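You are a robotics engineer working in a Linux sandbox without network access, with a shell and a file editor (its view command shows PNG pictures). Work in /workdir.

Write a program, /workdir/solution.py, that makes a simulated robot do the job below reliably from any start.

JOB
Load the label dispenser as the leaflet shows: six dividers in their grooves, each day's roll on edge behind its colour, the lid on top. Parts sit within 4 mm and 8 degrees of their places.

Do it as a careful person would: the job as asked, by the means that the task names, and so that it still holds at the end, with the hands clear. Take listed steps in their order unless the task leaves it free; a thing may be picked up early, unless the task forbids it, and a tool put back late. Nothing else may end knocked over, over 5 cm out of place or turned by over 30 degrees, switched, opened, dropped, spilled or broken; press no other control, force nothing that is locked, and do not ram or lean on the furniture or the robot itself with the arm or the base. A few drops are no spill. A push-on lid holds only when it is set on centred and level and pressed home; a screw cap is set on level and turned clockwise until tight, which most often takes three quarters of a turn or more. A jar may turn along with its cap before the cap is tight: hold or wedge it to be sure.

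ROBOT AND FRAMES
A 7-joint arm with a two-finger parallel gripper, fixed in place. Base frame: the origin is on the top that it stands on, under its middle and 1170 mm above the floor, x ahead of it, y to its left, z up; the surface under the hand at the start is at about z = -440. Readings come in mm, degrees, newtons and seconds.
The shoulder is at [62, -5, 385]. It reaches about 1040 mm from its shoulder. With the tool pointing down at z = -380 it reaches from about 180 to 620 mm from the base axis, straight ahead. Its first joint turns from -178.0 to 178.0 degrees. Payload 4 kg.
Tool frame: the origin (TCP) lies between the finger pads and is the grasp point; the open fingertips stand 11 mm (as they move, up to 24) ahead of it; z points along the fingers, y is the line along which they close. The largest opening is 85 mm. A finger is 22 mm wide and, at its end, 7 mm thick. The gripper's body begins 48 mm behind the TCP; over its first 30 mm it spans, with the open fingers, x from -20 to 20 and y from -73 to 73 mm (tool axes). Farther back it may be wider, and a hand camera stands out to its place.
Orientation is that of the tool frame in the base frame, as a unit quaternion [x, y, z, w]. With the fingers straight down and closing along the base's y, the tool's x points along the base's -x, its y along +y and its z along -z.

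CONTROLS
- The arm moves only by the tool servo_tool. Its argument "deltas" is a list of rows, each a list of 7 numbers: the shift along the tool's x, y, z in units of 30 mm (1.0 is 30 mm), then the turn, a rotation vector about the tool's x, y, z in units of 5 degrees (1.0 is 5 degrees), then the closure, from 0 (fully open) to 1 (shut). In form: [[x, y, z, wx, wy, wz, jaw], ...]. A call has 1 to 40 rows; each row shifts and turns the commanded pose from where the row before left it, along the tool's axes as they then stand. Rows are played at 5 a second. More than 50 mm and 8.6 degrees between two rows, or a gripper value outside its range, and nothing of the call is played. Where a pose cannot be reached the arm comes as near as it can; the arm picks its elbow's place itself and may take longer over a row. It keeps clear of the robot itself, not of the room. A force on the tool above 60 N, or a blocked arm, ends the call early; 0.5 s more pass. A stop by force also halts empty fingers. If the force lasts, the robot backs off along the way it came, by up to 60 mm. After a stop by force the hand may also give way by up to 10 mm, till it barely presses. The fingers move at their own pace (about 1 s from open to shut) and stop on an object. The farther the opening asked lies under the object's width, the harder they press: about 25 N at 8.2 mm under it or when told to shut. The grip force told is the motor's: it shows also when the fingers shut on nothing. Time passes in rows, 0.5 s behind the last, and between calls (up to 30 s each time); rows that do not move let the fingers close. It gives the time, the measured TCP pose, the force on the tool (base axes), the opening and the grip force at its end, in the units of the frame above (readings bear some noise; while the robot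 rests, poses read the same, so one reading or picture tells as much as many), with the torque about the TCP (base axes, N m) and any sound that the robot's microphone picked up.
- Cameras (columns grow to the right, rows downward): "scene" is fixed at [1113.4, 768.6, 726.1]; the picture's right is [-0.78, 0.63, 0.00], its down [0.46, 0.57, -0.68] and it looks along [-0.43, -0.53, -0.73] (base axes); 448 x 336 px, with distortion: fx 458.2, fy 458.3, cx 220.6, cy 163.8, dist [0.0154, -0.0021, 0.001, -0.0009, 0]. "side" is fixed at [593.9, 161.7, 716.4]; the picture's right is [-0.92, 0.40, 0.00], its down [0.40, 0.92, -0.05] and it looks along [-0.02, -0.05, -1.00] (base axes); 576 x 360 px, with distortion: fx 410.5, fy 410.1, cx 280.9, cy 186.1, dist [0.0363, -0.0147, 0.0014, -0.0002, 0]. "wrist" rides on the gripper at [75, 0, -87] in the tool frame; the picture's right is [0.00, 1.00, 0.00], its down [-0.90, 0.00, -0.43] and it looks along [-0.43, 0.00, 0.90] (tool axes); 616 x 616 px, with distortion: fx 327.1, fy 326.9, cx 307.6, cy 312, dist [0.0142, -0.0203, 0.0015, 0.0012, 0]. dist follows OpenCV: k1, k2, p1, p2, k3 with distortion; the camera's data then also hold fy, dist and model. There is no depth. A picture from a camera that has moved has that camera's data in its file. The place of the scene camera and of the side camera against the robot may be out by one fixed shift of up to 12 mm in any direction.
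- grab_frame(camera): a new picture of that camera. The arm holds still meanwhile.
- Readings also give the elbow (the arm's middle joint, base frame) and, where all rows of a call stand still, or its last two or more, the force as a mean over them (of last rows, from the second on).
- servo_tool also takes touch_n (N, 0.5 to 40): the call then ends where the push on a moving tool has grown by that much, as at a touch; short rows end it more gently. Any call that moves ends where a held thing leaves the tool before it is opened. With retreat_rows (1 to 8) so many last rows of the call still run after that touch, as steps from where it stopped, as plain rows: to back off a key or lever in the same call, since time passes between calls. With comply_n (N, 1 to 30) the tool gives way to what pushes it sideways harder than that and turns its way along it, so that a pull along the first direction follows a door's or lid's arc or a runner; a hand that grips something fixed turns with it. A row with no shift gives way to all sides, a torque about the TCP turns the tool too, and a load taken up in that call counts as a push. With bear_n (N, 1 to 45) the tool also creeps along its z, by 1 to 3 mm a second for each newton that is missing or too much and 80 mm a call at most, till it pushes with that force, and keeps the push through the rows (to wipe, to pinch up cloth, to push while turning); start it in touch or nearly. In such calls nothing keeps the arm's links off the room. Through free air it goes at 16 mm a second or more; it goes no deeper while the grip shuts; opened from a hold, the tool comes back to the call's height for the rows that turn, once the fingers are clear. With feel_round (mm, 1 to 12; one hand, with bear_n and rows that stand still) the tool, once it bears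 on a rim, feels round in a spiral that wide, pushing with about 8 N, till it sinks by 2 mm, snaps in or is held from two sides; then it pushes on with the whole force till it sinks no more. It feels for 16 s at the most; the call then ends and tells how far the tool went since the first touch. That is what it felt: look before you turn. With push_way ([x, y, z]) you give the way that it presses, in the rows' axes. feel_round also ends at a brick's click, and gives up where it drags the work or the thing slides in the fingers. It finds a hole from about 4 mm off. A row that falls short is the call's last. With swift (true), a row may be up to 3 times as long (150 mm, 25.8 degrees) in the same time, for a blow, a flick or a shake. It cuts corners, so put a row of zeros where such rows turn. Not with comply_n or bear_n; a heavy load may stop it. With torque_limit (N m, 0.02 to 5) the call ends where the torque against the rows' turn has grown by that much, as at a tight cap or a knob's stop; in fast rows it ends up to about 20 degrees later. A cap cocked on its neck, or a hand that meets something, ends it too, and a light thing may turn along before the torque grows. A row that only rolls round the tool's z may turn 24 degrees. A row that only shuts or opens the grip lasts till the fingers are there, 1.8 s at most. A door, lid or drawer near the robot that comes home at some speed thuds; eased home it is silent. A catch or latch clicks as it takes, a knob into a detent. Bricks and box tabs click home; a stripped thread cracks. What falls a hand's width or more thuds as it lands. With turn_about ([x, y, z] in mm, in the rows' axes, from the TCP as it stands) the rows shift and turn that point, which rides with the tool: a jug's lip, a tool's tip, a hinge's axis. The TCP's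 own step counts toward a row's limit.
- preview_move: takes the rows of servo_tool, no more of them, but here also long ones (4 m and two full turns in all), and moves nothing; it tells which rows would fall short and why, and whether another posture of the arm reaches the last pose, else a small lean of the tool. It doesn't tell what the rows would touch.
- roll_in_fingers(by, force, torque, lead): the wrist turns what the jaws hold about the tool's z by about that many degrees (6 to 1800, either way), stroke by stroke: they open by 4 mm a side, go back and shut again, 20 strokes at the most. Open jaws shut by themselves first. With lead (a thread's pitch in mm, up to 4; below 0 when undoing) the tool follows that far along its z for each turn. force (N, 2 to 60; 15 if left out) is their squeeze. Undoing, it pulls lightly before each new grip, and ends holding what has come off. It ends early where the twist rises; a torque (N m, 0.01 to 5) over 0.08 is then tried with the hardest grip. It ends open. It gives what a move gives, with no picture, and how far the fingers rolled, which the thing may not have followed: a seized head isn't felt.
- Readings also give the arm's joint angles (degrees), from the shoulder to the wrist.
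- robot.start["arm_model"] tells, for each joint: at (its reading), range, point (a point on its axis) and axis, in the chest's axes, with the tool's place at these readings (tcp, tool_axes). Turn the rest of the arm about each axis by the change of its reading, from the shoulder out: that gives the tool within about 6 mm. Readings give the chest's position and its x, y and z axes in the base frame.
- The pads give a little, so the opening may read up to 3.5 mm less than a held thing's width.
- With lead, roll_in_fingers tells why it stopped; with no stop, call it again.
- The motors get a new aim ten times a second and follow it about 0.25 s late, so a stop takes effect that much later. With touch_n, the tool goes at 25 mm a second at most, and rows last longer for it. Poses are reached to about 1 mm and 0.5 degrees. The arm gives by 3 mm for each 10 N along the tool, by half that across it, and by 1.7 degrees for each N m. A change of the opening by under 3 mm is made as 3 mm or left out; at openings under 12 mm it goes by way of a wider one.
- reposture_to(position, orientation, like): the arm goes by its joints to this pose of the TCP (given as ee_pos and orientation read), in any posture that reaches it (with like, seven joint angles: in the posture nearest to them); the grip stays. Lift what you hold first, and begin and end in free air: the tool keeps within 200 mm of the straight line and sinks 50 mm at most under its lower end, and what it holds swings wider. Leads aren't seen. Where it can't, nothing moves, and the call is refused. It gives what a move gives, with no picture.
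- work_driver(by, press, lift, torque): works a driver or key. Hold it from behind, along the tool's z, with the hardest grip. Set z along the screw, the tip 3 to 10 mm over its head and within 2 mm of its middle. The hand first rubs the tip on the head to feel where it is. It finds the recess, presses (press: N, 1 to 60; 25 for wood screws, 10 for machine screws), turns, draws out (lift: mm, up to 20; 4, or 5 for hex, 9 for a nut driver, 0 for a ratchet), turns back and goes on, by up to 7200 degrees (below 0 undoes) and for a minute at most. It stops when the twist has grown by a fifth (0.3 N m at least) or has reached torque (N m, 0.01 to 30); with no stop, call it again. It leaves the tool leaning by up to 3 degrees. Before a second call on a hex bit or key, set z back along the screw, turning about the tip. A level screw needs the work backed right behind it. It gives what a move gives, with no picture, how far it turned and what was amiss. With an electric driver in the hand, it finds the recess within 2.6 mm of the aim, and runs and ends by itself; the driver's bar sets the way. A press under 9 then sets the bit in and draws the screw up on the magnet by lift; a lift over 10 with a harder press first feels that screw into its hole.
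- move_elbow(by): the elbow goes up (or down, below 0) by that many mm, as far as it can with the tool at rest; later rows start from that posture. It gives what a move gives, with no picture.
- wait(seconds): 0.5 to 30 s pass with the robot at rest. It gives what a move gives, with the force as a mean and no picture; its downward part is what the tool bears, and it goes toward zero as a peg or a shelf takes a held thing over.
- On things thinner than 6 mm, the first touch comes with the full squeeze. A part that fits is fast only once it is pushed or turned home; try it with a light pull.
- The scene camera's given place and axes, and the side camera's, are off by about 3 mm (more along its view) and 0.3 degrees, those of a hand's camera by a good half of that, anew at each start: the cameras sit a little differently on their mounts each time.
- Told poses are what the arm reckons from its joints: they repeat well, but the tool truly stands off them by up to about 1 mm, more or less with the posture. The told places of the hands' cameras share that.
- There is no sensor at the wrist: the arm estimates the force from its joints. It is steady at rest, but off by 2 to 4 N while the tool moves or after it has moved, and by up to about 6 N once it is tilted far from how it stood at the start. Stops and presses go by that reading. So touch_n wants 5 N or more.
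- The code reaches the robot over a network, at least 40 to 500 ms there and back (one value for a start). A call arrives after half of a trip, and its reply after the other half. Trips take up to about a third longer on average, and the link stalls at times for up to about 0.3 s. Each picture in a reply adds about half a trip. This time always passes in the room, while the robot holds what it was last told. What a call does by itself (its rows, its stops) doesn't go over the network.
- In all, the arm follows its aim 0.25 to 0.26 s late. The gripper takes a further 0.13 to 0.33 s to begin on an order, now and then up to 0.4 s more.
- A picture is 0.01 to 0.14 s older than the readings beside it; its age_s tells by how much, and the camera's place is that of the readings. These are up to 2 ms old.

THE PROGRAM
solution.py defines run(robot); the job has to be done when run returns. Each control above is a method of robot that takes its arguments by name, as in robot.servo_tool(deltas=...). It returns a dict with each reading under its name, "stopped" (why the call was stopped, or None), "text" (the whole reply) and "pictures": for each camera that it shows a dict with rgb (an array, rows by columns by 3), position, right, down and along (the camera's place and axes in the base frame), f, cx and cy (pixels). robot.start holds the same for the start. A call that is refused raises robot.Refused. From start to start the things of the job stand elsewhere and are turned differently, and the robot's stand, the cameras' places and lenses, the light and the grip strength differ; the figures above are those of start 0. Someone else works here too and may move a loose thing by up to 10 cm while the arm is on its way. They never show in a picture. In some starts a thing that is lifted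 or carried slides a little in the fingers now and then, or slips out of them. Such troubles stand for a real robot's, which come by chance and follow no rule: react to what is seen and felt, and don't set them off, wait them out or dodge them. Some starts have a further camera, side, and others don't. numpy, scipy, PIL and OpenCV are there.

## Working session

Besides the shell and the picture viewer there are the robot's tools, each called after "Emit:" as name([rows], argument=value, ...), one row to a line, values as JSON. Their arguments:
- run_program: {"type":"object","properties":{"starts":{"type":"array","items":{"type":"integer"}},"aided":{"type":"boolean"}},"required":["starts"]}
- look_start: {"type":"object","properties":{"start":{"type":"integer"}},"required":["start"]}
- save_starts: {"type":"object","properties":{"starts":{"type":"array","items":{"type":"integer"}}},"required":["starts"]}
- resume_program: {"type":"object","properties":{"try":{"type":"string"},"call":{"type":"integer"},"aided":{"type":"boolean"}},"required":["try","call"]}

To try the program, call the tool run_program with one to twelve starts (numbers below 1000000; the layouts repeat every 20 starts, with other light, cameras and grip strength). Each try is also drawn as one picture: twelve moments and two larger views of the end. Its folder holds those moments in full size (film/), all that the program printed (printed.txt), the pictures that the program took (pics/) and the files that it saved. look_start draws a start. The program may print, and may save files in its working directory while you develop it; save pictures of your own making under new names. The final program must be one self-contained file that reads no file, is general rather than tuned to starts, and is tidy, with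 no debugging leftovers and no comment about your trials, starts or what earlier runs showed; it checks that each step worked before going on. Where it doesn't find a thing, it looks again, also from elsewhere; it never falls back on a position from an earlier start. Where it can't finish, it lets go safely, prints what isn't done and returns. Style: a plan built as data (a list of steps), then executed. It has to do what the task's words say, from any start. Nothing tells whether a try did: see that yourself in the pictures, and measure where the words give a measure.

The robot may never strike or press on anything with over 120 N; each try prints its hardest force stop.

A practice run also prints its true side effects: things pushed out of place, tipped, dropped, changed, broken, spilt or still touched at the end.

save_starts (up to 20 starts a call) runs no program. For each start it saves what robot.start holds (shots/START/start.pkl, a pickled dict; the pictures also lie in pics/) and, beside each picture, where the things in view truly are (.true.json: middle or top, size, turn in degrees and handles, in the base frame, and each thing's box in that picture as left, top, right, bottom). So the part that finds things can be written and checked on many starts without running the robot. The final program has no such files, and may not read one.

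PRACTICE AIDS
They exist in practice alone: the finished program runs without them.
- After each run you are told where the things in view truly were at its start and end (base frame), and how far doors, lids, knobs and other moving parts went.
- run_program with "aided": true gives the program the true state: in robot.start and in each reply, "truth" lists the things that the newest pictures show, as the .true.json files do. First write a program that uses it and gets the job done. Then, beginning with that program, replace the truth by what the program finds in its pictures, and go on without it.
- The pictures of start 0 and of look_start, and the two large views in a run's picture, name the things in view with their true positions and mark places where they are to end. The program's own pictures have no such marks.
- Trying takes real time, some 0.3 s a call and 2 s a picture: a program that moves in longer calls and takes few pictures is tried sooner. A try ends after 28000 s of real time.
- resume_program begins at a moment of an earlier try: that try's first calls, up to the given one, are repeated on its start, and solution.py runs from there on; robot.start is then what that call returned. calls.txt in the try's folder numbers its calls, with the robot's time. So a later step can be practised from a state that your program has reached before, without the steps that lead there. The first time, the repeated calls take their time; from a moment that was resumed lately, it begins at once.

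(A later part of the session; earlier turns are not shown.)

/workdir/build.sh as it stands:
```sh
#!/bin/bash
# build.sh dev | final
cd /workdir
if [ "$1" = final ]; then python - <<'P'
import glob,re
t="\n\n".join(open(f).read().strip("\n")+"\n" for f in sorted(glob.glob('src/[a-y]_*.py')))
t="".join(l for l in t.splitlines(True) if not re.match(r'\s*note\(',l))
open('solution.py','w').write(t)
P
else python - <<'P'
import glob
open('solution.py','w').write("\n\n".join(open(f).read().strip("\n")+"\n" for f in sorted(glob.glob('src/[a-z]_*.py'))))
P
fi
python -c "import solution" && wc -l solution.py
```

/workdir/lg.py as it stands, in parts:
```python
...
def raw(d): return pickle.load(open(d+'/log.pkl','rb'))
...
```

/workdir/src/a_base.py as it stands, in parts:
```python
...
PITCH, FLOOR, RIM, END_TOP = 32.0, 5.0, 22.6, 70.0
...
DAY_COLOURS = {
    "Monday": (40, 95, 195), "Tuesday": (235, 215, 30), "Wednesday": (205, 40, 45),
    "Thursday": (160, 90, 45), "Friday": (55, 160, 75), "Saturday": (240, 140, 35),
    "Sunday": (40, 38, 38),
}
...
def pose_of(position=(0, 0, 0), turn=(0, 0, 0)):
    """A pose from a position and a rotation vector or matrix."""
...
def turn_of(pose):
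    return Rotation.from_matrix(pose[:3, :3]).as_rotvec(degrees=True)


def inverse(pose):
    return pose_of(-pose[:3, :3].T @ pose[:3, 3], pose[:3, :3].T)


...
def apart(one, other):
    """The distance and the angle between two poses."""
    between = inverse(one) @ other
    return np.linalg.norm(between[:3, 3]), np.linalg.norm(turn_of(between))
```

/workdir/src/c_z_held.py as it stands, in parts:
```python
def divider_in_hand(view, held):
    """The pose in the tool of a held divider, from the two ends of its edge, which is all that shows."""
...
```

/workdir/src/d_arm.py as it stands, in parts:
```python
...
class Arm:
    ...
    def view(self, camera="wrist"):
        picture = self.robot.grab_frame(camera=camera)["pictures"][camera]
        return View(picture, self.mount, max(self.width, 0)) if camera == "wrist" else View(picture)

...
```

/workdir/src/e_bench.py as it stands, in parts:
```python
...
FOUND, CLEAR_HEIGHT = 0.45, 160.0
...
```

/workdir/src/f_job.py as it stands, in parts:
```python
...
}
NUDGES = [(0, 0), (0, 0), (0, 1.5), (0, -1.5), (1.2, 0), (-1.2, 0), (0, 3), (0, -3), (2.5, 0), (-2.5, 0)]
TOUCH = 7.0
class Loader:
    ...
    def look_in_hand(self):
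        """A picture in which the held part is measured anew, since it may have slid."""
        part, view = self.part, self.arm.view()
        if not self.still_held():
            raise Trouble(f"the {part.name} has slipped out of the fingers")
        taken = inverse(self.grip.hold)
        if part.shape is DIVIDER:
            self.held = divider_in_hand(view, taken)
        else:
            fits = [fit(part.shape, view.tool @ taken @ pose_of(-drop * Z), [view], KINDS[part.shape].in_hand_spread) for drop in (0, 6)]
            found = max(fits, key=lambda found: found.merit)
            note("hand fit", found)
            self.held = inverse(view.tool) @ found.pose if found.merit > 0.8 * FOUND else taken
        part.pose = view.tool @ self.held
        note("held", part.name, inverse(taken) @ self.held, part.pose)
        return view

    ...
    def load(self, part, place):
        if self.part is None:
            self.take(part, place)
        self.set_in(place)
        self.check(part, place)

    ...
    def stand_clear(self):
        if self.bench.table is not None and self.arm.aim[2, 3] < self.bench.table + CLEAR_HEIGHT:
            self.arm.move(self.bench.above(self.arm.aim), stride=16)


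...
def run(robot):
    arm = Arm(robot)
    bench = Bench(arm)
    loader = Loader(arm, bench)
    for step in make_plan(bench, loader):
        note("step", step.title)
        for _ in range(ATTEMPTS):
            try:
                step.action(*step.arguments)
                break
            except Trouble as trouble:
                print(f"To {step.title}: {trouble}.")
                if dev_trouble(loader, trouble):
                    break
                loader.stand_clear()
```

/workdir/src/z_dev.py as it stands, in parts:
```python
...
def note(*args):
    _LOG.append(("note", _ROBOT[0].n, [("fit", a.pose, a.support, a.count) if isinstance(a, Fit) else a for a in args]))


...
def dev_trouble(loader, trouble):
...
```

View /workdir/v/a.png

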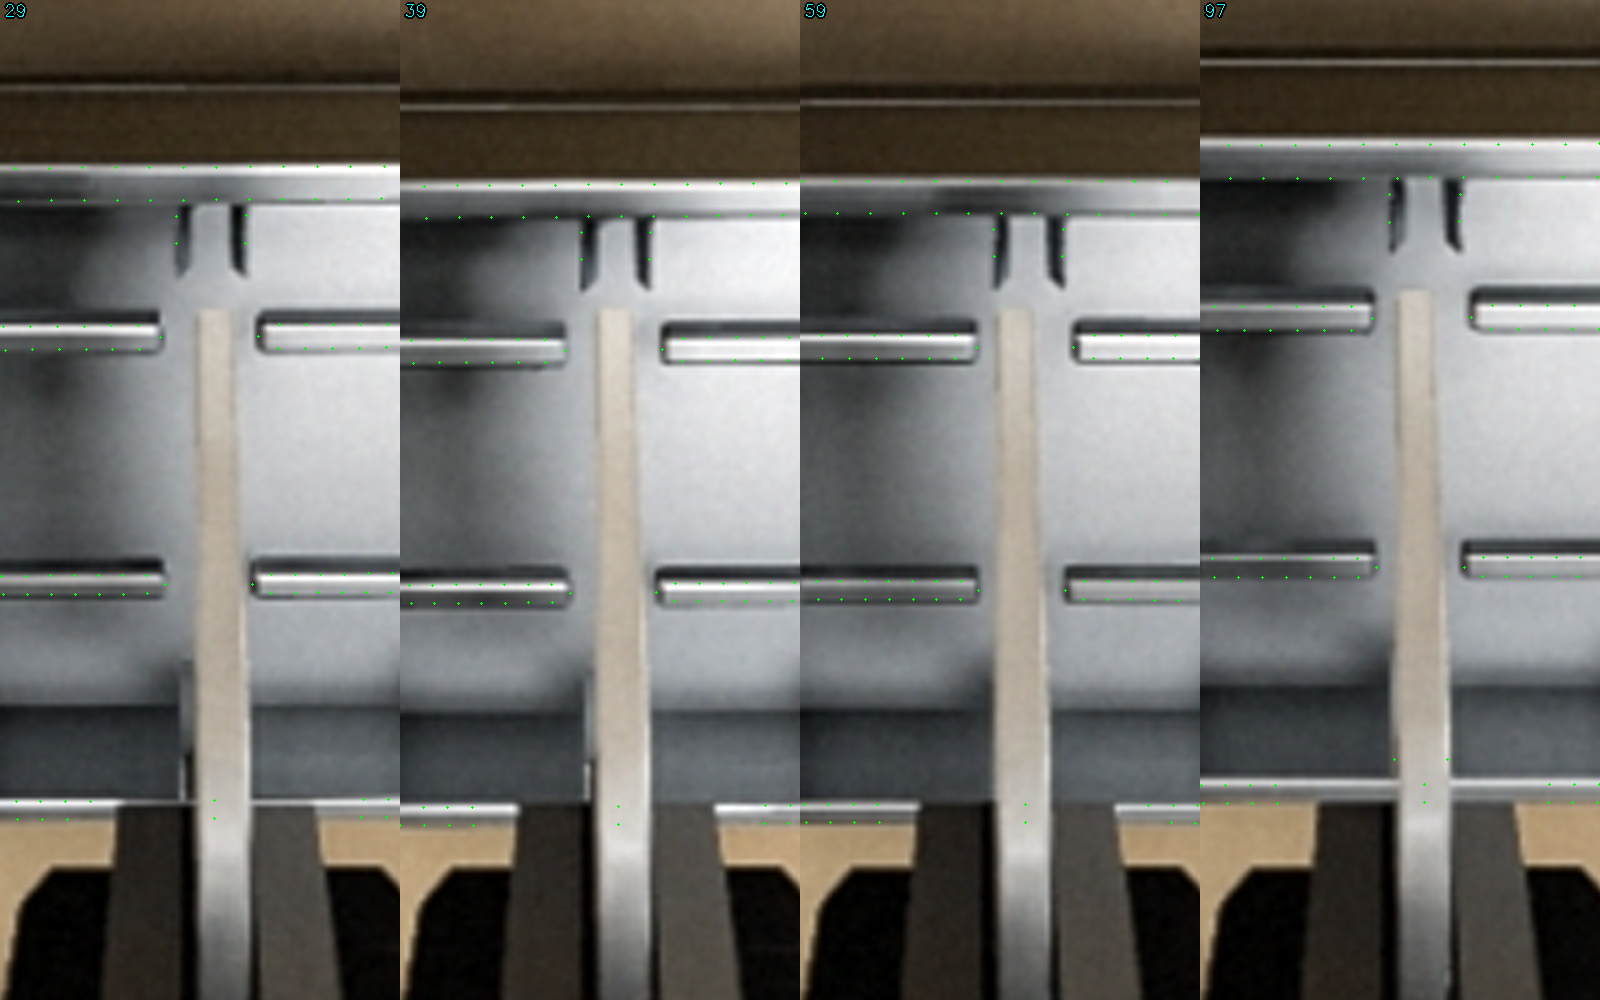

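```bash
cd /workdir && sed -n 28,36p runs/008_start19/calls.txt | cut -c1-160; python - <<'E'
import glob
t="\n\n".join(open(f).read() for f in ['src/a_base.py'])+'''
def run(robot):
    st=robot.start
    P=lambda s: pose_of(s["ee_pos"], Rotation.from_quat(s["orientation"]).as_matrix())
    base=P(st); R=base[:3,:3]; D=pose_of(turn=-78*Z)[:3,:3]
    def go(goal,n,**kw):
        nonlocal st
        d=R.T@(goal-P(st)[:3,3])/30/n
        st=robot.servo_tool(deltas=[[*map(float,d),0,0,0,1.0]]*n+([] if kw else [[0,0,0,0,0,0,1.0]]),**kw)
    for k,(x,y) in enumerate([(0,0),(0,1.5),(0,-3.5),(1.5,-1),(-1.5,-1),(1.5,1),(-2,-3),(0.8,-1)]):
        p=base[:3,3]+D@(x,y,0)
        go(np.r_[P(st)[:2,3],p[2]+8],4); go(p+8*Z,2); go(p-20*Z,7,touch_n=7)
        z0=P(st)[2,3]-base[2,3]; t0=st["time_s"]
        st=robot.servo_tool(deltas=[[0,0,0,0,0,0,1.0]]*3,bear_n=8,feel_round=4,push_way=[float(v) for v in R.T@-Z])
        print((x,y),round(z0,1),'->',(D.T@(P(st)[:3,3]-base[:3,3])).round(1),round(st["time_s"]-t0,1),st["wrist_force"],st["stopped"],[l[:250] for l in st["text"].split("\\n") if ":" not in l[:20] or "fe" in l[:6]][-2:] if k<3 else '')
    print(st["text"][-500:])
'''
open('solution.py','w').write(t)
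E
```

```text
28 67.9 s servo_tool
29 68.0 s grab_frame
30 69.9 s servo_tool
31 71.5 s servo_tool
32 73.1 s servo_tool
33 74.1 s servo_tool
34 74.1 s grab_frame
35 76.1 s servo_tool
36 77.6 s servo_tool
```

Emit:
resume_program(try="runs/008_start19", call=31)

```text
start 19: the program ran to its end; ended at 215 s after 32 calls; force stops 0; side effects: dl divider0 is still touched; picture: runs/009_start19/film.png
truly, at the start (base frame, mm): label dispenser middle [245.0, -200.0, 35.0], turned -78.0 degrees; divider middle [222.0, -369.0, 36.0], turned -112.0 degrees; divider middle [210.0, -399.0, 36.0], turned -112.0 degrees; divider middle [198.0, -430.0, 36.0], turned -112.0 degrees; divider middle [185.0, -461.0, 36.0], turned -112.0 degrees; divider middle [173.0, -491.0, 36.0], turned -112.0 degrees; divider middle [161.0, -522.0, 36.0], turned -112.0 degrees; monday label roll middle [293.0, -9.0, 34.0], turned -178.0 degrees; tuesday label roll middle [289.0, 102.0, 34.0], turned -178.0 degrees; wednesday label roll middle [380.0, 22.0, 34.0], turned -178.0 degrees; thursday label roll middle [202.0, 71.0, 34.0], turned -178.0 degrees; friday label roll middle [291.0, 46.0, 34.0], turned -178.0 degrees; saturday label roll middle [378.0, 78.0, 34.0], turned -178.0 degrees; sunday label roll middle [204.0, 15.0, 34.0], turned -178.0 degrees; dispenser lid middle [377.0, -206.0, 18.0], turned -91.0 degrees; divider holder middle [192.0, -445.0, 9.0], turned -112.0 degrees
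truly, at the end (base frame, mm): label dispenser middle [238.0, -190.0, 35.0], turned -77.0 degrees; divider middle [227.0, -122.0, 43.0], turned -77.0 degrees; divider middle [210.0, -399.0, 36.0], turned -112.0 degrees; divider middle [198.0, -430.0, 36.0], turned -112.0 degrees; divider middle [185.0, -461.0, 36.0], turned -112.0 degrees; divider middle [173.0, -491.0, 36.0], turned -112.0 degrees; divider middle [161.0, -522.0, 36.0], turned -112.0 degrees; monday label roll middle [293.0, -9.0, 34.0], turned -178.0 degrees; tuesday label roll middle [289.0, 102.0, 34.0], turned -178.0 degrees; wednesday label roll middle [380.0, 22.0, 34.0], turned -178.0 degrees; thursday label roll middle [202.0, 71.0, 34.0], turned -178.0 degrees; friday label roll middle [291.0, 46.0, 34.0], turned -178.0 degrees; saturday label roll middle [378.0, 78.0, 34.0], turned -178.0 degrees; sunday label roll middle [204.0, 15.0, 34.0], turned -178.0 degrees; dispenser lid middle [377.0, -206.0, 18.0], turned -91.0 degrees; roll cradle middle [291.0, 46.0, 5.0], turned -88.0 degrees
(0, 0) -0.6 -> [ -0.   -0.2 -16.8] 3.3 [0.2, 0.7, 0.6] stopped in row 3: it sank and bears again, or is held from two sides; the commanded pose is now the measured one ["joints allow a turn about the tool's z of: [290.0, -220.0]", 'the tool went since the first touch: [0.4, 0.0, -15.6]']
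(0, 1.5) 0.6 -> [  0.5   0.5 -16.8] 3.6 [-0.1, 0.1, 0.7] stopped in row 3: it sank and bears again, or is held from two sides; the commanded pose is now the measured one ["joints allow a turn about the tool's z of: [290.0, -220.0]", 'the tool went since the first touch: [0.0, -0.8, -15.9]']
(0, -3.5) 1.3 -> [-3.8 -3.1 -1.6] 17.2 [-2.4, 0.7, 8.2] None ["joints allow a turn about the tool's z of: [290.0, -220.0]", 'the tool went since the first touch: [-0.7, 3.6, -2.4]']
(1.5, -1) -1.6 -> [-1.8  1.3 -3.7] 17.2 [-0.1, 1.0, 5.7] None 
(-1.5, -1) -3.2 -> [-4.7 -0.1 -4.9] 17.2 [0.9, 2.8, 5.9] None 
(1.5, 1) -4.9 -> [ 4.4  8.2 -8.2] 17.1 [2.8, 3.5, 6.0] None 
(-2, -3) -5.6 -> [ 1.6 -3.4 -7.7] 17.1 [4.7, 0.6, 8.9] None 
(0.8, -1) -8.6 -> [ -0.3  -2.2 -11. ] 17.1 [0.4, -2.7, 7.4] None 
34.0, -119.9, 65.8]
orientation: [0.986, 0.112, -0.125, 0.023]
wrist_force: [0.4, -2.7, 7.4]
mean force: [0.63, 0.06, 7.03]
moment: [-0.22, -0.17, -0.08]
gripper_width: 2.7
finger_force: 27.8
joint angles: [-11.0, 46.4, 14.4, 140.9, -13.9, 5.3, 48.9]
elbow: [359.1, -64.1, 674.1]
joints allow a turn about the tool's z of: [290.0, -220.0]
the tool went since the first touch: [-2.5, 0.5, -1.8]
chest position: [-0.0, -0.1, 384.8]
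chest axes: [[1.0, 0.0, 0.0001], [0.0, 1.0, 0.0], [-0.0001, 0.0, 1.0]]
```

```bash
cd /workdir && cat > ev3.py <<'E'
from lg import *
P=lambda s: pose_of(s["ee_pos"], Rotation.from_quat(s["orientation"]).as_matrix())
for a in sys.argv[1:]:
  for d in sorted(glob.glob('runs/'+a.replace('/','_start'))):
    print(d); hist=[]
    for e in raw(d):
        if e[0]=='servo_tool': hist.append(P(e[3]))
        elif e[0]=='note':
            if e[2][0]=='held': held=inverse(hist[-1])@e[2][3]
            if e[2][0]=='refine': D=e[2][1][1]
            if e[2][0]=='step': k=e[2][1]
            if e[2][0]=='seat' and e[2][1]=='divider':
                G=D@pose_of((PITCH*(int(k.split()[2])-3.5)+e[2][2][0],e[2][2][1],5)); o=''
                for T in hist[-2:]:
                    r=inverse(G)@T@held@pose_of(-30*Z); o+=f'  xy {r[:2,3].round(1)} turn {turn_of(r).round(1)}'
                print(e[1],e[2][2],f'{e[2][3]:.0f}',o)
E
python ev3.py 008/19 008/22 | head -40; python - <<'E'
import pickle
L=pickle.load(open('/workdir/runs/008_start19/log.pkl','rb'))
for e in L:
    if e[0]=='servo_tool' and e[1] in (30,31): print(len(e[2]['deltas']),[[round(v,3) for v in r] for r in e[2]['deltas'][:2]],e[3]['time_s'],e[3]['stopped'])
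E
```

```text
runs/008_start19
31 (0, 0) 17   xy [0.  0.9] turn [ 0.1 -0.3 -0.2]  xy [-0.   0.7] turn [ 0.  -0.2 -0.2]
36 (0, 0) 17   xy [-0.2  1.2] turn [-0.1  0.2  0.2]  xy [-0.8  0.7] turn [-0.2  0.2  0.2]
41 (0, 1.5) 16   xy [-0.8  0.8] turn [ 0.2  0.1 -0.3]  xy [0.2 0.6] turn [ 0.3  0.1 -0.2]
46 (0, -1.5) 17   xy [-0.5  0.3] turn [ 0.  -0.3 -0. ]  xy [-1.   0.8] turn [ 0.  -0.3 -0. ]
51 (1.2, 0) 16   xy [-0.   0.4] turn [ 0.1  0.2 -0.1]  xy [-0.4 -0.3] turn [ 0.   0.3 -0.1]
56 (-1.2, 0) 16   xy [0.  0.9] turn [-0.1 -0.3  0. ]  xy [1.  1.1] turn [-0.1 -0.3  0. ]
61 (0, 3) 17   xy [-0.9  0.3] turn [0.1 0.2 0.1]  xy [-0.4 -0.1] turn [0.1 0.2 0.1]
66 (0, -3) 18   xy [-0.2  1.3] turn [-0.1 -0.3  0.2]  xy [0.1 1.4] turn [-0.1 -0.1  0.2]
71 (2.5, 0) 18   xy [-1.   0.7] turn [0.1 0.3 0. ]  xy [-0.4  0.7] turn [0.4 0.  0. ]
76 (-2.5, 0) 18   xy [-0.5  0.6] turn [-0.   0.2 -0.1]  xy [-0.1  1.1] turn [-0.   0.2 -0.1]
99 (0, 0) 16   xy [-0.8  0.4] turn [-0.2  0.  -0.2]  xy [-0.1  0. ] turn [ 0.2 -0.2 -0.2]
104 (0, 0) 18   xy [-0.5  0.6] turn [-0.1  0.   0.2]  xy [0.6 1.7] turn [-0.1 -0.1  0.2]
109 (0, 1.5) 17   xy [-1.2  0. ] turn [-0.1  0.  -0.4]  xy [-0.5  0.4] turn [ 0.3 -0.3  0.1]
114 (0, -1.5) 0   xy [-0.7  0.4] turn [ 0.1  0.1 -0.3]  xy [0.1 1. ] turn [ 0.  -0.1 -0.2]
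134 (0, 0) 15   xy [-0.1  1. ] turn [ 0.1 -0.3 -0.1]  xy [-0.4  0.3] turn [ 0.1 -0.3 -0.1]
139 (0, 0) 0   xy [-0.   0.6] turn [-0.4  0.1  0.1]  xy [1.  0.4] turn [ 0.1 -0.2  0.1]
159 (0, 0) 16   xy [-0.   0.6] turn [ 0.1 -0.1  0.2]  xy [ 0.3 -0.1] turn [ 0.1 -0.2  0.2]
164 (0, 0) 17   xy [-1.5  0.8] turn [-0.   0.2 -0.2]  xy [-1.   1.2] turn [-0.   0.2 -0.2]
169 (0, 1.5) 17   xy [-0.5  0.2] turn [-0.  -0.1  0.4]  xy [-0.6 -0.4] turn [-0.  -0.1  0.4]
174 (0, -1.5) -0   xy [0.  0.5] turn [ 0.1  0.1 -0.3]  xy [-0.1  0.7] turn [ 0.1  0.1 -0.2]
194 (0, 0) 16   xy [-1.   0.4] turn [0.1 0.  0. ]  xy [-0.5  0.2] turn [-0.   0.1  0. ]
199 (0, 0) 0   xy [-0.3  0.4] turn [-0.2 -0.4 -0.1]  xy [0.3 0.5] turn [-0.  -0.5 -0.2]
219 (0, 0) -0   xy [-0.5  0.8] turn [-0.1  0.1 -0. ]  xy [-0.1  0.3] turn [-0.1  0.1 -0. ]
239 (0, 0) 17   xy [-0.3  0.8] turn [ 0.2  0.1 -0.2]  xy [ 0.2 -0. ] turn [-0.2 -0.3 -0.2]
244 (0, 0) 1   xy [-1.   0.6] turn [-0.   0.2  0.3]  xy [-0.2  0.6] turn [-0.2  0.1  0.3]
runs/008_start22
29 (0, 0) 16   xy [-0.6  0.4] turn [-0.2 -0.2 -0. ]  xy [-0.4 -0.2] turn [-0.3  0.3 -0.1]
34 (0, 0) 1   xy [0.2 0.3] turn [ 0.1 -0.   0.2]  xy [-0.   0.7] turn [ 0.1 -0.   0.2]
54 (0, 0) 0   xy [0.  0.6] turn [-0.2  0.1  0. ]  xy [-0.1  0. ] turn [-0.2  0.1  0. ]
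74 (0, 0) 0   xy [0.6 0. ] turn [ 0.1 -0.2  0. ]  xy [0.3 0.2] turn [ 0.1 -0.2  0. ]
94 (0, 0) -1   xy [0.  0.6] turn [-0.1 -0.1 -0.1]  xy [ 0.3 -0.1] turn [-0.1 -0.1 -0.2]
114 (0, 0) 0   xy [0.1 0.6] turn [-0.  -0.1  0.2]  xy [ 0.7 -0.5] turn [-0.   0.  -0.2]
134 (0, 0) 0   xy [0.2 0.4] turn [0.2 0.2 0.2]  xy [ 0.1 -0.1] turn [0.1 0.  0.2]
2 [[0.05, -0.002, 0.239, 0.013, -0.008, -0.015, 1.0], [0.0, 0.0, 0.0, 0.0, 0.0, 0.0, 1.0]] 69.9 None
8 [[0.033, -0.0, 0.127, 0.002, -0.001, -0.001, 1.0], [0.033, -0.0, 0.127, 0.002, -0.001, -0.001, 1.0]] 71.5 stopped in row 5: the force on the tool changed by as much as was asked; the commanded pose now lies on the row's line, as far along as the tool got
```

```bash
cd /workdir && cat > sub.py <<'E'
def sub(f,*pairs):
    s=open(f).read()
    for a,b in pairs:
        assert s.count(a)==1,(f,a,s.count(a))
        s=s.replace(a,b)
    open(f,'w').write(s)
E
python - <<'E'
from sub import sub
sub('src/a_base.py',('''    "Monday": (40, 95, 195), "Tuesday": (235, 215, 30), "Wednesday": (205, 40, 45),
    "Thursday": (160, 90, 45), "Friday": (55, 160, 75), "Saturday": (240, 140, 35),
    "Sunday": (40, 38, 38),''','''    "Monday": (50, 115, 210), "Tuesday": (240, 215, 30), "Wednesday": (230, 55, 50),
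    "Thursday": (150, 85, 45), "Friday": (65, 180, 85), "Saturday": (245, 145, 45),
    "Sunday": (45, 40, 40),'''))
sub('src/f_job.py',
('NUDGES = [(0, 0), (0, 0), (0, 1.5), (0, -1.5), (1.2, 0), (-1.2, 0), (0, 3), (0, -3), (2.5, 0), (-2.5, 0)]',
 'NUDGES = sorted(itertools.product((0, 0.9, -0.9, 1.8, -1.8), (0, 1.1, -1.1, 2.2, -2.2, 3.3, -3.3)),\n                key=lambda nudge: np.hypot(2.6 * nudge[0], nudge[1]))[:23]'),
('''            self.held = divider_in_hand(view, taken)
''','''            measured = divider_in_hand(view, taken)
'''),
('''            self.held = inverse(view.tool) @ found.pose if found.merit > 0.8 * FOUND else taken
''','''            measured = inverse(view.tool) @ found.pose if found.merit > 0.8 * FOUND else self.held
        distance, angle = apart(self.held, measured)
        if distance > 2.3 or angle > 2:
            self.held = measured
'''),
('note("held", part.name, inverse(taken) @ self.held, part.pose)','note("held", part.name, inverse(taken) @ self.held, part.pose, inverse(taken) @ measured)'))
sub('src/f_job.py',('''                if dev_trouble(loader, trouble):
                    break
                loader.stand_clear()
''','''                if dev_trouble(loader, trouble):
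                    return
                loader.stand_clear()
        else:
            return
'''))
E
./build.sh dev
```

```text
1276 solution.py
```

Emit:
run_program(starts=[23,25,26,30,32,36,38,41], aided=true)

```text
start 23: the program ran to its end; ended at 625 s after 318 calls; force stops 0; side effects: none; picture: runs/010_start23/film.png
truly, at the start (base frame, mm): label dispenser middle [599.0, 49.0, -405.0], turned 109.0 degrees; divider middle [533.0, 225.0, -404.0], turned 115.0 degrees; divider middle [518.0, 255.0, -404.0], turned 115.0 degrees; divider middle [504.0, 285.0, -404.0], turned 115.0 degrees; divider middle [490.0, 314.0, -404.0], turned 115.0 degrees; divider middle [476.0, 344.0, -404.0], turned 115.0 degrees; divider middle [462.0, 374.0, -404.0], turned 115.0 degrees; monday label roll middle [559.0, -134.0, -406.0], turned -1.0 degrees; tuesday label roll middle [557.0, -246.0, -406.0], turned -1.0 degrees; wednesday label roll middle [470.0, -161.0, -406.0], turned -1.0 degrees; thursday label roll middle [645.0, -219.0, -406.0], turned -1.0 degrees; friday label roll middle [558.0, -190.0, -406.0], turned -1.0 degrees; saturday label roll middle [469.0, -217.0, -406.0], turned -1.0 degrees; sunday label roll middle [646.0, -163.0, -406.0], turned -1.0 degrees; dispenser lid middle [461.0, 60.0, -422.0], turned 90.0 degrees
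truly, at the end (base frame, mm): label dispenser middle [598.0, 49.0, -405.0], turned 110.0 degrees; divider middle [625.0, -26.0, -405.0], turned 110.0 degrees; divider middle [615.0, 4.0, -405.0], turned 110.0 degrees; divider middle [603.0, 34.0, -405.0], turned 110.0 degrees; divider middle [593.0, 64.0, -405.0], turned 110.0 degrees; divider middle [582.0, 94.0, -405.0], turned 109.0 degrees; divider middle [572.0, 124.0, -405.0], turned 110.0 degrees; monday label roll middle [630.0, -42.0, -408.0], turned 20.0 degrees; tuesday label roll middle [619.0, -11.0, -408.0], turned 19.0 degrees; wednesday label roll middle [609.0, 18.0, -408.0], turned 20.0 degrees; thursday label roll middle [599.0, 48.0, -407.0], turned -160.0 degrees; friday label roll middle [587.0, 79.0, -408.0], turned 19.0 degrees; saturday label roll middle [577.0, 109.0, -407.0], turned 20.0 degrees; sunday label roll middle [567.0, 137.0, -407.0], turned -160.0 degrees; dispenser lid middle [599.0, 48.0, -362.0], turned 110.0 degrees; leaflet middle [296.0, 80.0, -307.0], turned 91.0 degrees

start 25: the program ran to its end; ended at 532 s after 298 calls; force stops 0; side effects: none; picture: runs/010_start25/film.png
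truly, at the start (base frame, mm): label dispenser middle [597.0, 56.0, -405.0], turned 94.0 degrees; divider middle [517.0, 240.0, -404.0], turned 74.0 degrees; divider middle [525.0, 271.0, -404.0], turned 74.0 degrees; divider middle [534.0, 303.0, -404.0], turned 74.0 degrees; divider middle [543.0, 335.0, -404.0], turned 74.0 degrees; divider middle [552.0, 367.0, -404.0], turned 74.0 degrees; divider middle [561.0, 399.0, -404.0], turned 74.0 degrees; monday label roll middle [547.0, -124.0, -406.0], turned -3.0 degrees; tuesday label roll middle [541.0, -236.0, -406.0], turned -3.0 degrees; wednesday label roll middle [458.0, -148.0, -406.0], turned -3.0 degrees; thursday label roll middle [631.0, -213.0, -406.0], turned -3.0 degrees; friday label roll middle [544.0, -180.0, -406.0], turned -3.0 degrees; saturday label roll middle [455.0, -204.0, -406.0], turned -3.0 degrees; sunday label roll middle [634.0, -157.0, -406.0], turned -3.0 degrees; dispenser lid middle [477.0, 52.0, -422.0], turned 91.0 degrees
truly, at the end (base frame, mm): label dispenser middle [596.0, 56.0, -405.0], turned 94.0 degrees; divider middle [602.0, -23.0, -405.0], turned 94.0 degrees; divider middle [600.0, 9.0, -405.0], turned 94.0 degrees; divider middle [598.0, 41.0, -405.0], turned 94.0 degrees; divider middle [595.0, 72.0, -405.0], turned 94.0 degrees; divider middle [592.0, 104.0, -405.0], turned 94.0 degrees; divider middle [591.0, 136.0, -405.0], turned 94.0 degrees; monday label roll middle [603.0, -39.0, -407.0], turned 4.0 degrees; tuesday label roll middle [601.0, -7.0, -407.0], turned 4.0 degrees; wednesday label roll middle [598.0, 24.0, -408.0], turned 4.0 degrees; thursday label roll middle [596.0, 56.0, -408.0], turned -176.0 degrees; friday label roll middle [594.0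, 88.0, -408.0], turned -176.0 degrees; saturday label roll middle [591.0, 120.0, -407.0], turned -176.0 degrees; sunday label roll middle [588.0, 153.0, -407.0], turned 4.0 degrees; dispenser lid middle [596.0, 57.0, -362.0], turned 94.0 degrees; leaflet middle [298.0, 94.0, -307.0], turned 90.0 degrees

start 26: the program ran to its end; ended at 588 s after 302 calls; force stops 0; side effects: none; picture: runs/010_start26/film.png
truly, at the start (base frame, mm): label dispenser middle [609.0, 65.0, -405.0], turned 92.0 degrees; divider middle [499.0, 262.0, -404.0], turned 75.0 degrees; divider middle [508.0, 294.0, -404.0], turned 75.0 degrees; divider middle [516.0, 326.0, -404.0], turned 75.0 degrees; divider middle [525.0, 357.0, -404.0], turned 75.0 degrees; divider middle [534.0, 389.0, -404.0], turned 75.0 degrees; divider middle [543.0, 421.0, -404.0], turned 75.0 degrees; monday label roll middle [560.0, -104.0, -406.0], turned 2.0 degrees; tuesday label roll middle [565.0, -216.0, -406.0], turned 2.0 degrees; wednesday label roll middle [474.0, -135.0, -406.0], turned 2.0 degrees; thursday label roll middle [652.0, -184.0, -406.0], turned 2.0 degrees; friday label roll middle [563.0, -160.0, -406.0], turned 2.0 degrees; saturday label roll middle [476.0, -191.0, -406.0], turned 2.0 degrees; sunday label roll middle [649.0, -128.0, -406.0], turned 2.0 degrees; dispenser lid middle [468.0, 84.0, -422.0], turned 91.0 degrees
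truly, at the end (base frame, mm): label dispenser middle [606.0, 65.0, -405.0], turned 93.0 degrees; divider middle [611.0, -15.0, -405.0], turned 93.0 degrees; divider middle [609.0, 17.0, -405.0], turned 93.0 degrees; divider middle [607.0, 49.0, -405.0], turned 93.0 degrees; divider middle [605.0, 81.0, -405.0], turned 93.0 degrees; divider middle [604.0, 113.0, -405.0], turned 93.0 degrees; divider middle [601.0, 145.0, -405.0], turned 93.0 degrees; monday label roll middle [611.0, -31.0, -407.0], turned -177.0 degrees; tuesday label roll middle [609.0, 1.0, -407.0], turned 3.0 degrees; wednesday label roll middle [608.0, 33.0, -407.0], turned 3.0 degrees; thursday label roll middle [606.0, 65.0, -408.0], turned -177.0 degrees; friday label roll middle [604.0, 97.0, -407.0], turned -177.0 degrees; saturday label roll middle [603.0, 129.0, -407.0], turned -177.0 degrees; sunday label roll middle [601.0, 160.0, -408.0], turned -177.0 degrees; dispenser lid middle [606.0, 64.0, -362.0], turned 93.0 degrees; leaflet middle [297.0, 118.0, -307.0], turned 90.0 degrees

start 30: the program ran to its end; ended at 564 s after 315 calls; force stops 0; side effects: none; picture: runs/010_start30/film.png
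truly, at the start (base frame, mm): label dispenser middle [227.0, -226.0, 35.0], turned -87.0 degrees; divider middle [168.0, -399.0, 36.0], turned -76.0 degrees; divider middle [175.0, -431.0, 36.0], turned -76.0 degrees; divider middle [183.0, -463.0, 36.0], turned -76.0 degrees; divider middle [191.0, -495.0, 36.0], turned -76.0 degrees; divider middle [199.0, -527.0, 36.0], turned -76.0 degrees; divider middle [207.0, -559.0, 36.0], turned -76.0 degrees; monday label roll middle [320.0, -54.0, 34.0], turned 180.0 degrees; tuesday label roll middle [320.0, 58.0, 34.0], turned 180.0 degrees; wednesday label roll middle [408.0, -27.0, 34.0], turned 180.0 degrees; thursday label roll middle [232.0, 30.0, 34.0], turned 180.0 degrees; friday label roll middle [320.0, 2.0, 34.0], turned 180.0 degrees; saturday label roll middle [408.0, 29.0, 34.0], turned 180.0 degrees; sunday label roll middle [232.0, -26.0, 34.0], turned 180.0 degrees; dispenser lid middle [357.0, -314.0, 18.0], turned -81.0 degrees; leaflet middle [559.0, -239.0, 133.0], turned -92.0 degrees
truly, at the end (base frame, mm): label dispenser middle [233.0, -224.0, 35.0], turned -86.0 degrees; divider middle [228.0, -144.0, 35.0], turned -86.0 degrees; divider middle [229.0, -176.0, 35.0], turned -86.0 degrees; divider middle [232.0, -208.0, 35.0], turned -86.0 degrees; divider middle [234.0, -240.0, 35.0], turned -86.0 degrees; divider middle [236.0, -272.0, 35.0], turned -86.0 degrees; divider middle [238.0, -304.0, 35.0], turned -86.0 degrees; monday label roll middle [227.0, -129.0, 32.0], turned -176.0 degrees; tuesday label roll middle [228.0, -160.0, 33.0], turned 4.0 degrees; wednesday label roll middle [230.0, -192.0, 33.0], turned -176.0 degrees; thursday label roll middle [233.0, -224.0, 33.0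], turned -176.0 degrees; friday label roll middle [235.0, -256.0, 33.0], turned -176.0 degrees; saturday label roll middle [237.0, -289.0, 33.0], turned -176.0 degrees; sunday label roll middle [239.0, -321.0, 33.0], turned -177.0 degrees; dispenser lid middle [232.0, -225.0, 78.0], turned -86.0 degrees; divider holder middle [187.0, -478.0, 9.0], turned -76.0 degrees

start 32: the program ran to its end; ended at 237 s after 130 calls; force stops 0; side effects: none; picture: runs/010_start32/film.png
truly, at the start (base frame, mm): label dispenser middle [259.0, -194.0, 35.0], turned -89.0 degrees; divider middle [188.0, -388.0, 36.0], turned -90.0 degrees; divider middle [188.0, -421.0, 36.0], turned -90.0 degrees; divider middle [188.0, -454.0, 36.0], turned -90.0 degrees; divider middle [188.0, -487.0, 36.0], turned -90.0 degrees; divider middle [188.0, -520.0, 36.0], turned -90.0 degrees; divider middle [188.0, -553.0, 36.0], turned -90.0 degrees; monday label roll middle [265.0, -7.0, 34.0], turned 178.0 degrees; tuesday label roll middle [269.0, 105.0, 34.0], turned 178.0 degrees; wednesday label roll middle [354.0, 18.0, 34.0], turned 178.0 degrees; thursday label roll middle [180.0, 80.0, 34.0], turned 178.0 degrees; friday label roll middle [267.0, 49.0, 34.0], turned 178.0 degrees; saturday label roll middle [356.0, 74.0, 34.0], turned 178.0 degrees; sunday label roll middle [178.0, 24.0, 34.0], turned 178.0 degrees; dispenser lid middle [371.0, -270.0, 18.0], turned -90.0 degrees; leaflet middle [557.0, -194.0, 133.0], turned -87.0 degrees
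truly, at the end (base frame, mm): label dispenser middle [259.0, -193.0, 35.0], turned -89.0 degrees; divider middle [258.0, -113.0, 35.0], turned -89.0 degrees; divider middle [259.0, -145.0, 35.0], turned -89.0 degrees; divider middle [258.0, -177.0, 35.0], turned -89.0 degrees; divider middle [260.0, -209.0, 35.0], turned -89.0 degrees; divider middle [151.0, -518.0, 36.0], turned -90.0 degrees; divider middle [188.0, -553.0, 36.0], turned -90.0 degrees; monday label roll middle [265.0, -7.0, 34.0], turned 178.0 degrees; tuesday label roll middle [269.0, 105.0, 34.0], turned 178.0 degrees; wednesday label roll middle [354.0, 18.0, 34.0], turned 178.0 degrees; thursday label roll middle [180.0, 80.0, 34.0], turned 178.0 degrees; friday label roll middle [267.0, 49.0, 34.0], turned 178.0 degrees; saturday label roll middle [356.0, 74.0, 34.0], turned 178.0 degrees; sunday label roll middle [178.0, 24.0, 34.0], turned 178.0 degrees; dispenser lid middle [371.0, -270.0, 18.0], turned -90.0 degrees; divider holder middle [188.0, -470.0, 9.0], turned -90.0 degrees
To stand divider 5 in its groove: the arm stopped: stopped in row 5: the held thing left the tool; the commanded pose is now the measured one.

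start 36: the program ran to its end; ended at 648 s after 298 calls; force stops 0; side effects: none; picture: runs/010_start36/film.png
truly, at the start (base frame, mm): label dispenser middle [604.0, 62.0, -405.0], turned 84.0 degrees; divider middle [566.0, 256.0, -404.0], turned 117.0 degrees; divider middle [551.0, 286.0, -404.0], turned 117.0 degrees; divider middle [536.0, 315.0, -404.0], turned 117.0 degrees; divider middle [521.0, 345.0, -404.0], turned 117.0 degrees; divider middle [507.0, 374.0, -404.0], turned 117.0 degrees; divider middle [492.0, 404.0, -404.0], turned 117.0 degrees; monday label roll middle [520.0, -106.0, -406.0], turned 1.0 degrees; tuesday label roll middle [521.0, -218.0, -406.0], turned 1.0 degrees; wednesday label roll middle [432.0, -135.0, -406.0], turned 1.0 degrees; thursday label roll middle [608.0, -190.0, -406.0], turned 1.0 degrees; friday label roll middle [520.0, -162.0, -406.0], turned 1.0 degrees; saturday label roll middle [433.0, -191.0, -406.0], turned 1.0 degrees; sunday label roll middle [608.0, -134.0, -406.0], turned 1.0 degrees; dispenser lid middle [463.0, 84.0, -422.0], turned 86.0 degrees; syrup pump middle [5.0, 410.0, 15.0], slid to -0.0 (shut 0.0, open 35.0)
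truly, at the end (base frame, mm): label dispenser middle [604.0, 61.0, -405.0], turned 84.0 degrees; divider middle [596.0, -18.0, -405.0], turned 84.0 degrees; divider middle [600.0, 14.0, -405.0], turned 84.0 degrees; divider middle [602.0, 45.0, -405.0], turned 84.0 degrees; divider middle [607.0, 77.0, -405.0], turned 84.0 degrees; divider middle [609.0, 109.0, -405.0], turned 84.0 degrees; divider middle [613.0, 141.0, -405.0], turned 84.0 degrees; monday label roll middle [594.0, -34.0, -407.0], turned -6.0 degrees; tuesday label roll middle [597.0, -2.0, -407.0], turned -6.0 degrees; wednesday label roll middle [601.0, 30.0, -407.0], turned -6.0 degrees; thursday label roll middle [604.0, 62.0, -408.0], turned -6.0 degrees; friday label roll middle [607.0, 92.0, -407.0], turned -6.0 degrees; saturday label roll middle [611.0, 126.0, -407.0], turned -6.0 degrees; sunday label roll middle [615.0, 157.0, -407.0], turned 174.0 degrees; dispenser lid middle [605.0, 62.0, -362.0], turned 84.0 degrees; divider holder middle [528.0, 332.0, -431.0], turned 116.0 degrees
truly, parts that move: syrup pump slides from 0 (shut) to 35 (open) mm: -0 at the start, -0 to -0 on the way, -0 at the end

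start 38: the program ran to its end; ended at 581 s after 303 calls; force stops 0; side effects: none; picture: runs/010_start38/film.png
truly, at the start (base frame, mm): label dispenser middle [627.0, 69.0, -405.0], turned 83.0 degrees; divider middle [513.0, 240.0, -404.0], turned 107.0 degrees; divider middle [504.0, 272.0, -404.0], turned 107.0 degrees; divider middle [494.0, 303.0, -404.0], turned 107.0 degrees; divider middle [485.0, 335.0, -404.0], turned 107.0 degrees; divider middle [475.0, 367.0, -404.0], turned 107.0 degrees; divider middle [466.0, 398.0, -404.0], turned 107.0 degrees; monday label roll middle [532.0, -99.0, -406.0], turned 0.0 degrees; tuesday label roll middle [533.0, -211.0, -406.0], turned 0.0 degrees; wednesday label roll middle [444.0, -128.0, -406.0], turned 0.0 degrees; thursday label roll middle [621.0, -183.0, -406.0], turned 0.0 degrees; friday label roll middle [532.0, -155.0, -406.0], turned 0.0 degrees; saturday label roll middle [445.0, -184.0, -406.0], turned 0.0 degrees; sunday label roll middle [620.0, -127.0, -406.0], turned 0.0 degrees; dispenser lid middle [471.0, 62.0, -422.0], turned 85.0 degrees
truly, at the end (base frame, mm): label dispenser middle [626.0, 69.0, -405.0], turned 83.0 degrees; divider middle [617.0, -10.0, -405.0], turned 83.0 degrees; divider middle [620.0, 22.0, -405.0], turned 83.0 degrees; divider middle [624.0, 53.0, -405.0], turned 83.0 degrees; divider middle [628.0, 85.0, -405.0], turned 83.0 degrees; divider middle [631.0, 117.0, -405.0], turned 83.0 degrees; divider middle [636.0, 149.0, -405.0], turned 83.0 degrees; monday label roll middle [614.0, -26.0, -408.0], turned -7.0 degrees; tuesday label roll middle [618.0, 5.0, -407.0], turned -7.0 degrees; wednesday label roll middle [622.0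, 37.0, -408.0], turned -7.0 degrees; thursday label roll middle [626.0, 69.0, -407.0], turned -7.0 degrees; friday label roll middle [629.0, 100.0, -407.0], turned -7.0 degrees; saturday label roll middle [633.0, 132.0, -407.0], turned 173.0 degrees; sunday label roll middle [637.0, 164.0, -407.0], turned -7.0 degrees; dispenser lid middle [626.0, 70.0, -362.0], turned 83.0 degrees; divider holder middle [489.0, 320.0, -431.0], turned 107.0 degrees

start 41: the program ran to its end; ended at 579 s after 326 calls; force stops 0; side effects: none; picture: runs/010_start41/film.png
truly, at the start (base frame, mm): label dispenser middle [327.0, -36.0, 35.0], turned -141.0 degrees; divider middle [186.0, -219.0, 36.0], turned -168.0 degrees; divider middle [154.0, -226.0, 36.0], turned -168.0 degrees; divider middle [122.0, -233.0, 36.0], turned -168.0 degrees; divider middle [90.0, -240.0, 36.0], turned -168.0 degrees; divider middle [57.0, -247.0, 36.0], turned -168.0 degrees; divider middle [25.0, -254.0, 36.0], turned -168.0 degrees; monday label roll middle [494.0, 50.0, 34.0], turned 137.0 degrees; tuesday label roll middle [570.0, 132.0, 34.0], turned 137.0 degrees; wednesday label roll middle [578.0, 11.0, 34.0], turned 137.0 degrees; thursday label roll middle [486.0, 171.0, 34.0], turned 137.0 degrees; friday label roll middle [532.0, 91.0, 34.0], turned 137.0 degrees; saturday label roll middle [615.0, 52.0, 34.0], turned 137.0 degrees; sunday label roll middle [448.0, 130.0, 34.0], turned 137.0 degrees; dispenser lid middle [396.0, -144.0, 18.0], turned -134.0 degrees; roll cradle middle [532.0, 91.0, 5.0], turned -133.0 degrees
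truly, at the end (base frame, mm): label dispenser middle [328.0, -36.0, 35.0], turned -141.0 degrees; divider middle [390.0, 15.0, 35.0], turned -140.0 degrees; divider middle [365.0, -6.0, 35.0], turned -140.0 degrees; divider middle [341.0, -26.0, 35.0], turned -140.0 degrees; divider middle [316.0, -46.0, 35.0], turned -140.0 degrees; divider middle [291.0, -67.0, 35.0], turned -140.0 degrees; divider middle [267.0, -88.0, 35.0], turned -141.0 degrees; monday label roll middle [402.0, 24.0, 33.0], turned 130.0 degrees; tuesday label roll middle [378.0, 4.0, 33.0], turned 130.0 degrees; wednesday label roll middle [352.0, -17.0, 33.0], turned 129.0 degrees; thursday label roll middle [328.0, -36.0, 33.0], turned 129.0 degrees; friday label roll middle [304.0, -56.0, 33.0], turned 129.0 degrees; saturday label roll middle [280.0, -76.0, 33.0], turned 129.0 degrees; sunday label roll middle [254.0, -97.0, 32.0], turned 130.0 degrees; dispenser lid middle [328.0, -36.0, 78.0], turned -141.0 degrees; leaflet middle [543.0, -252.0, 133.0], turned -135.0 degrees
To put the lid on: the lid has been moved.
```

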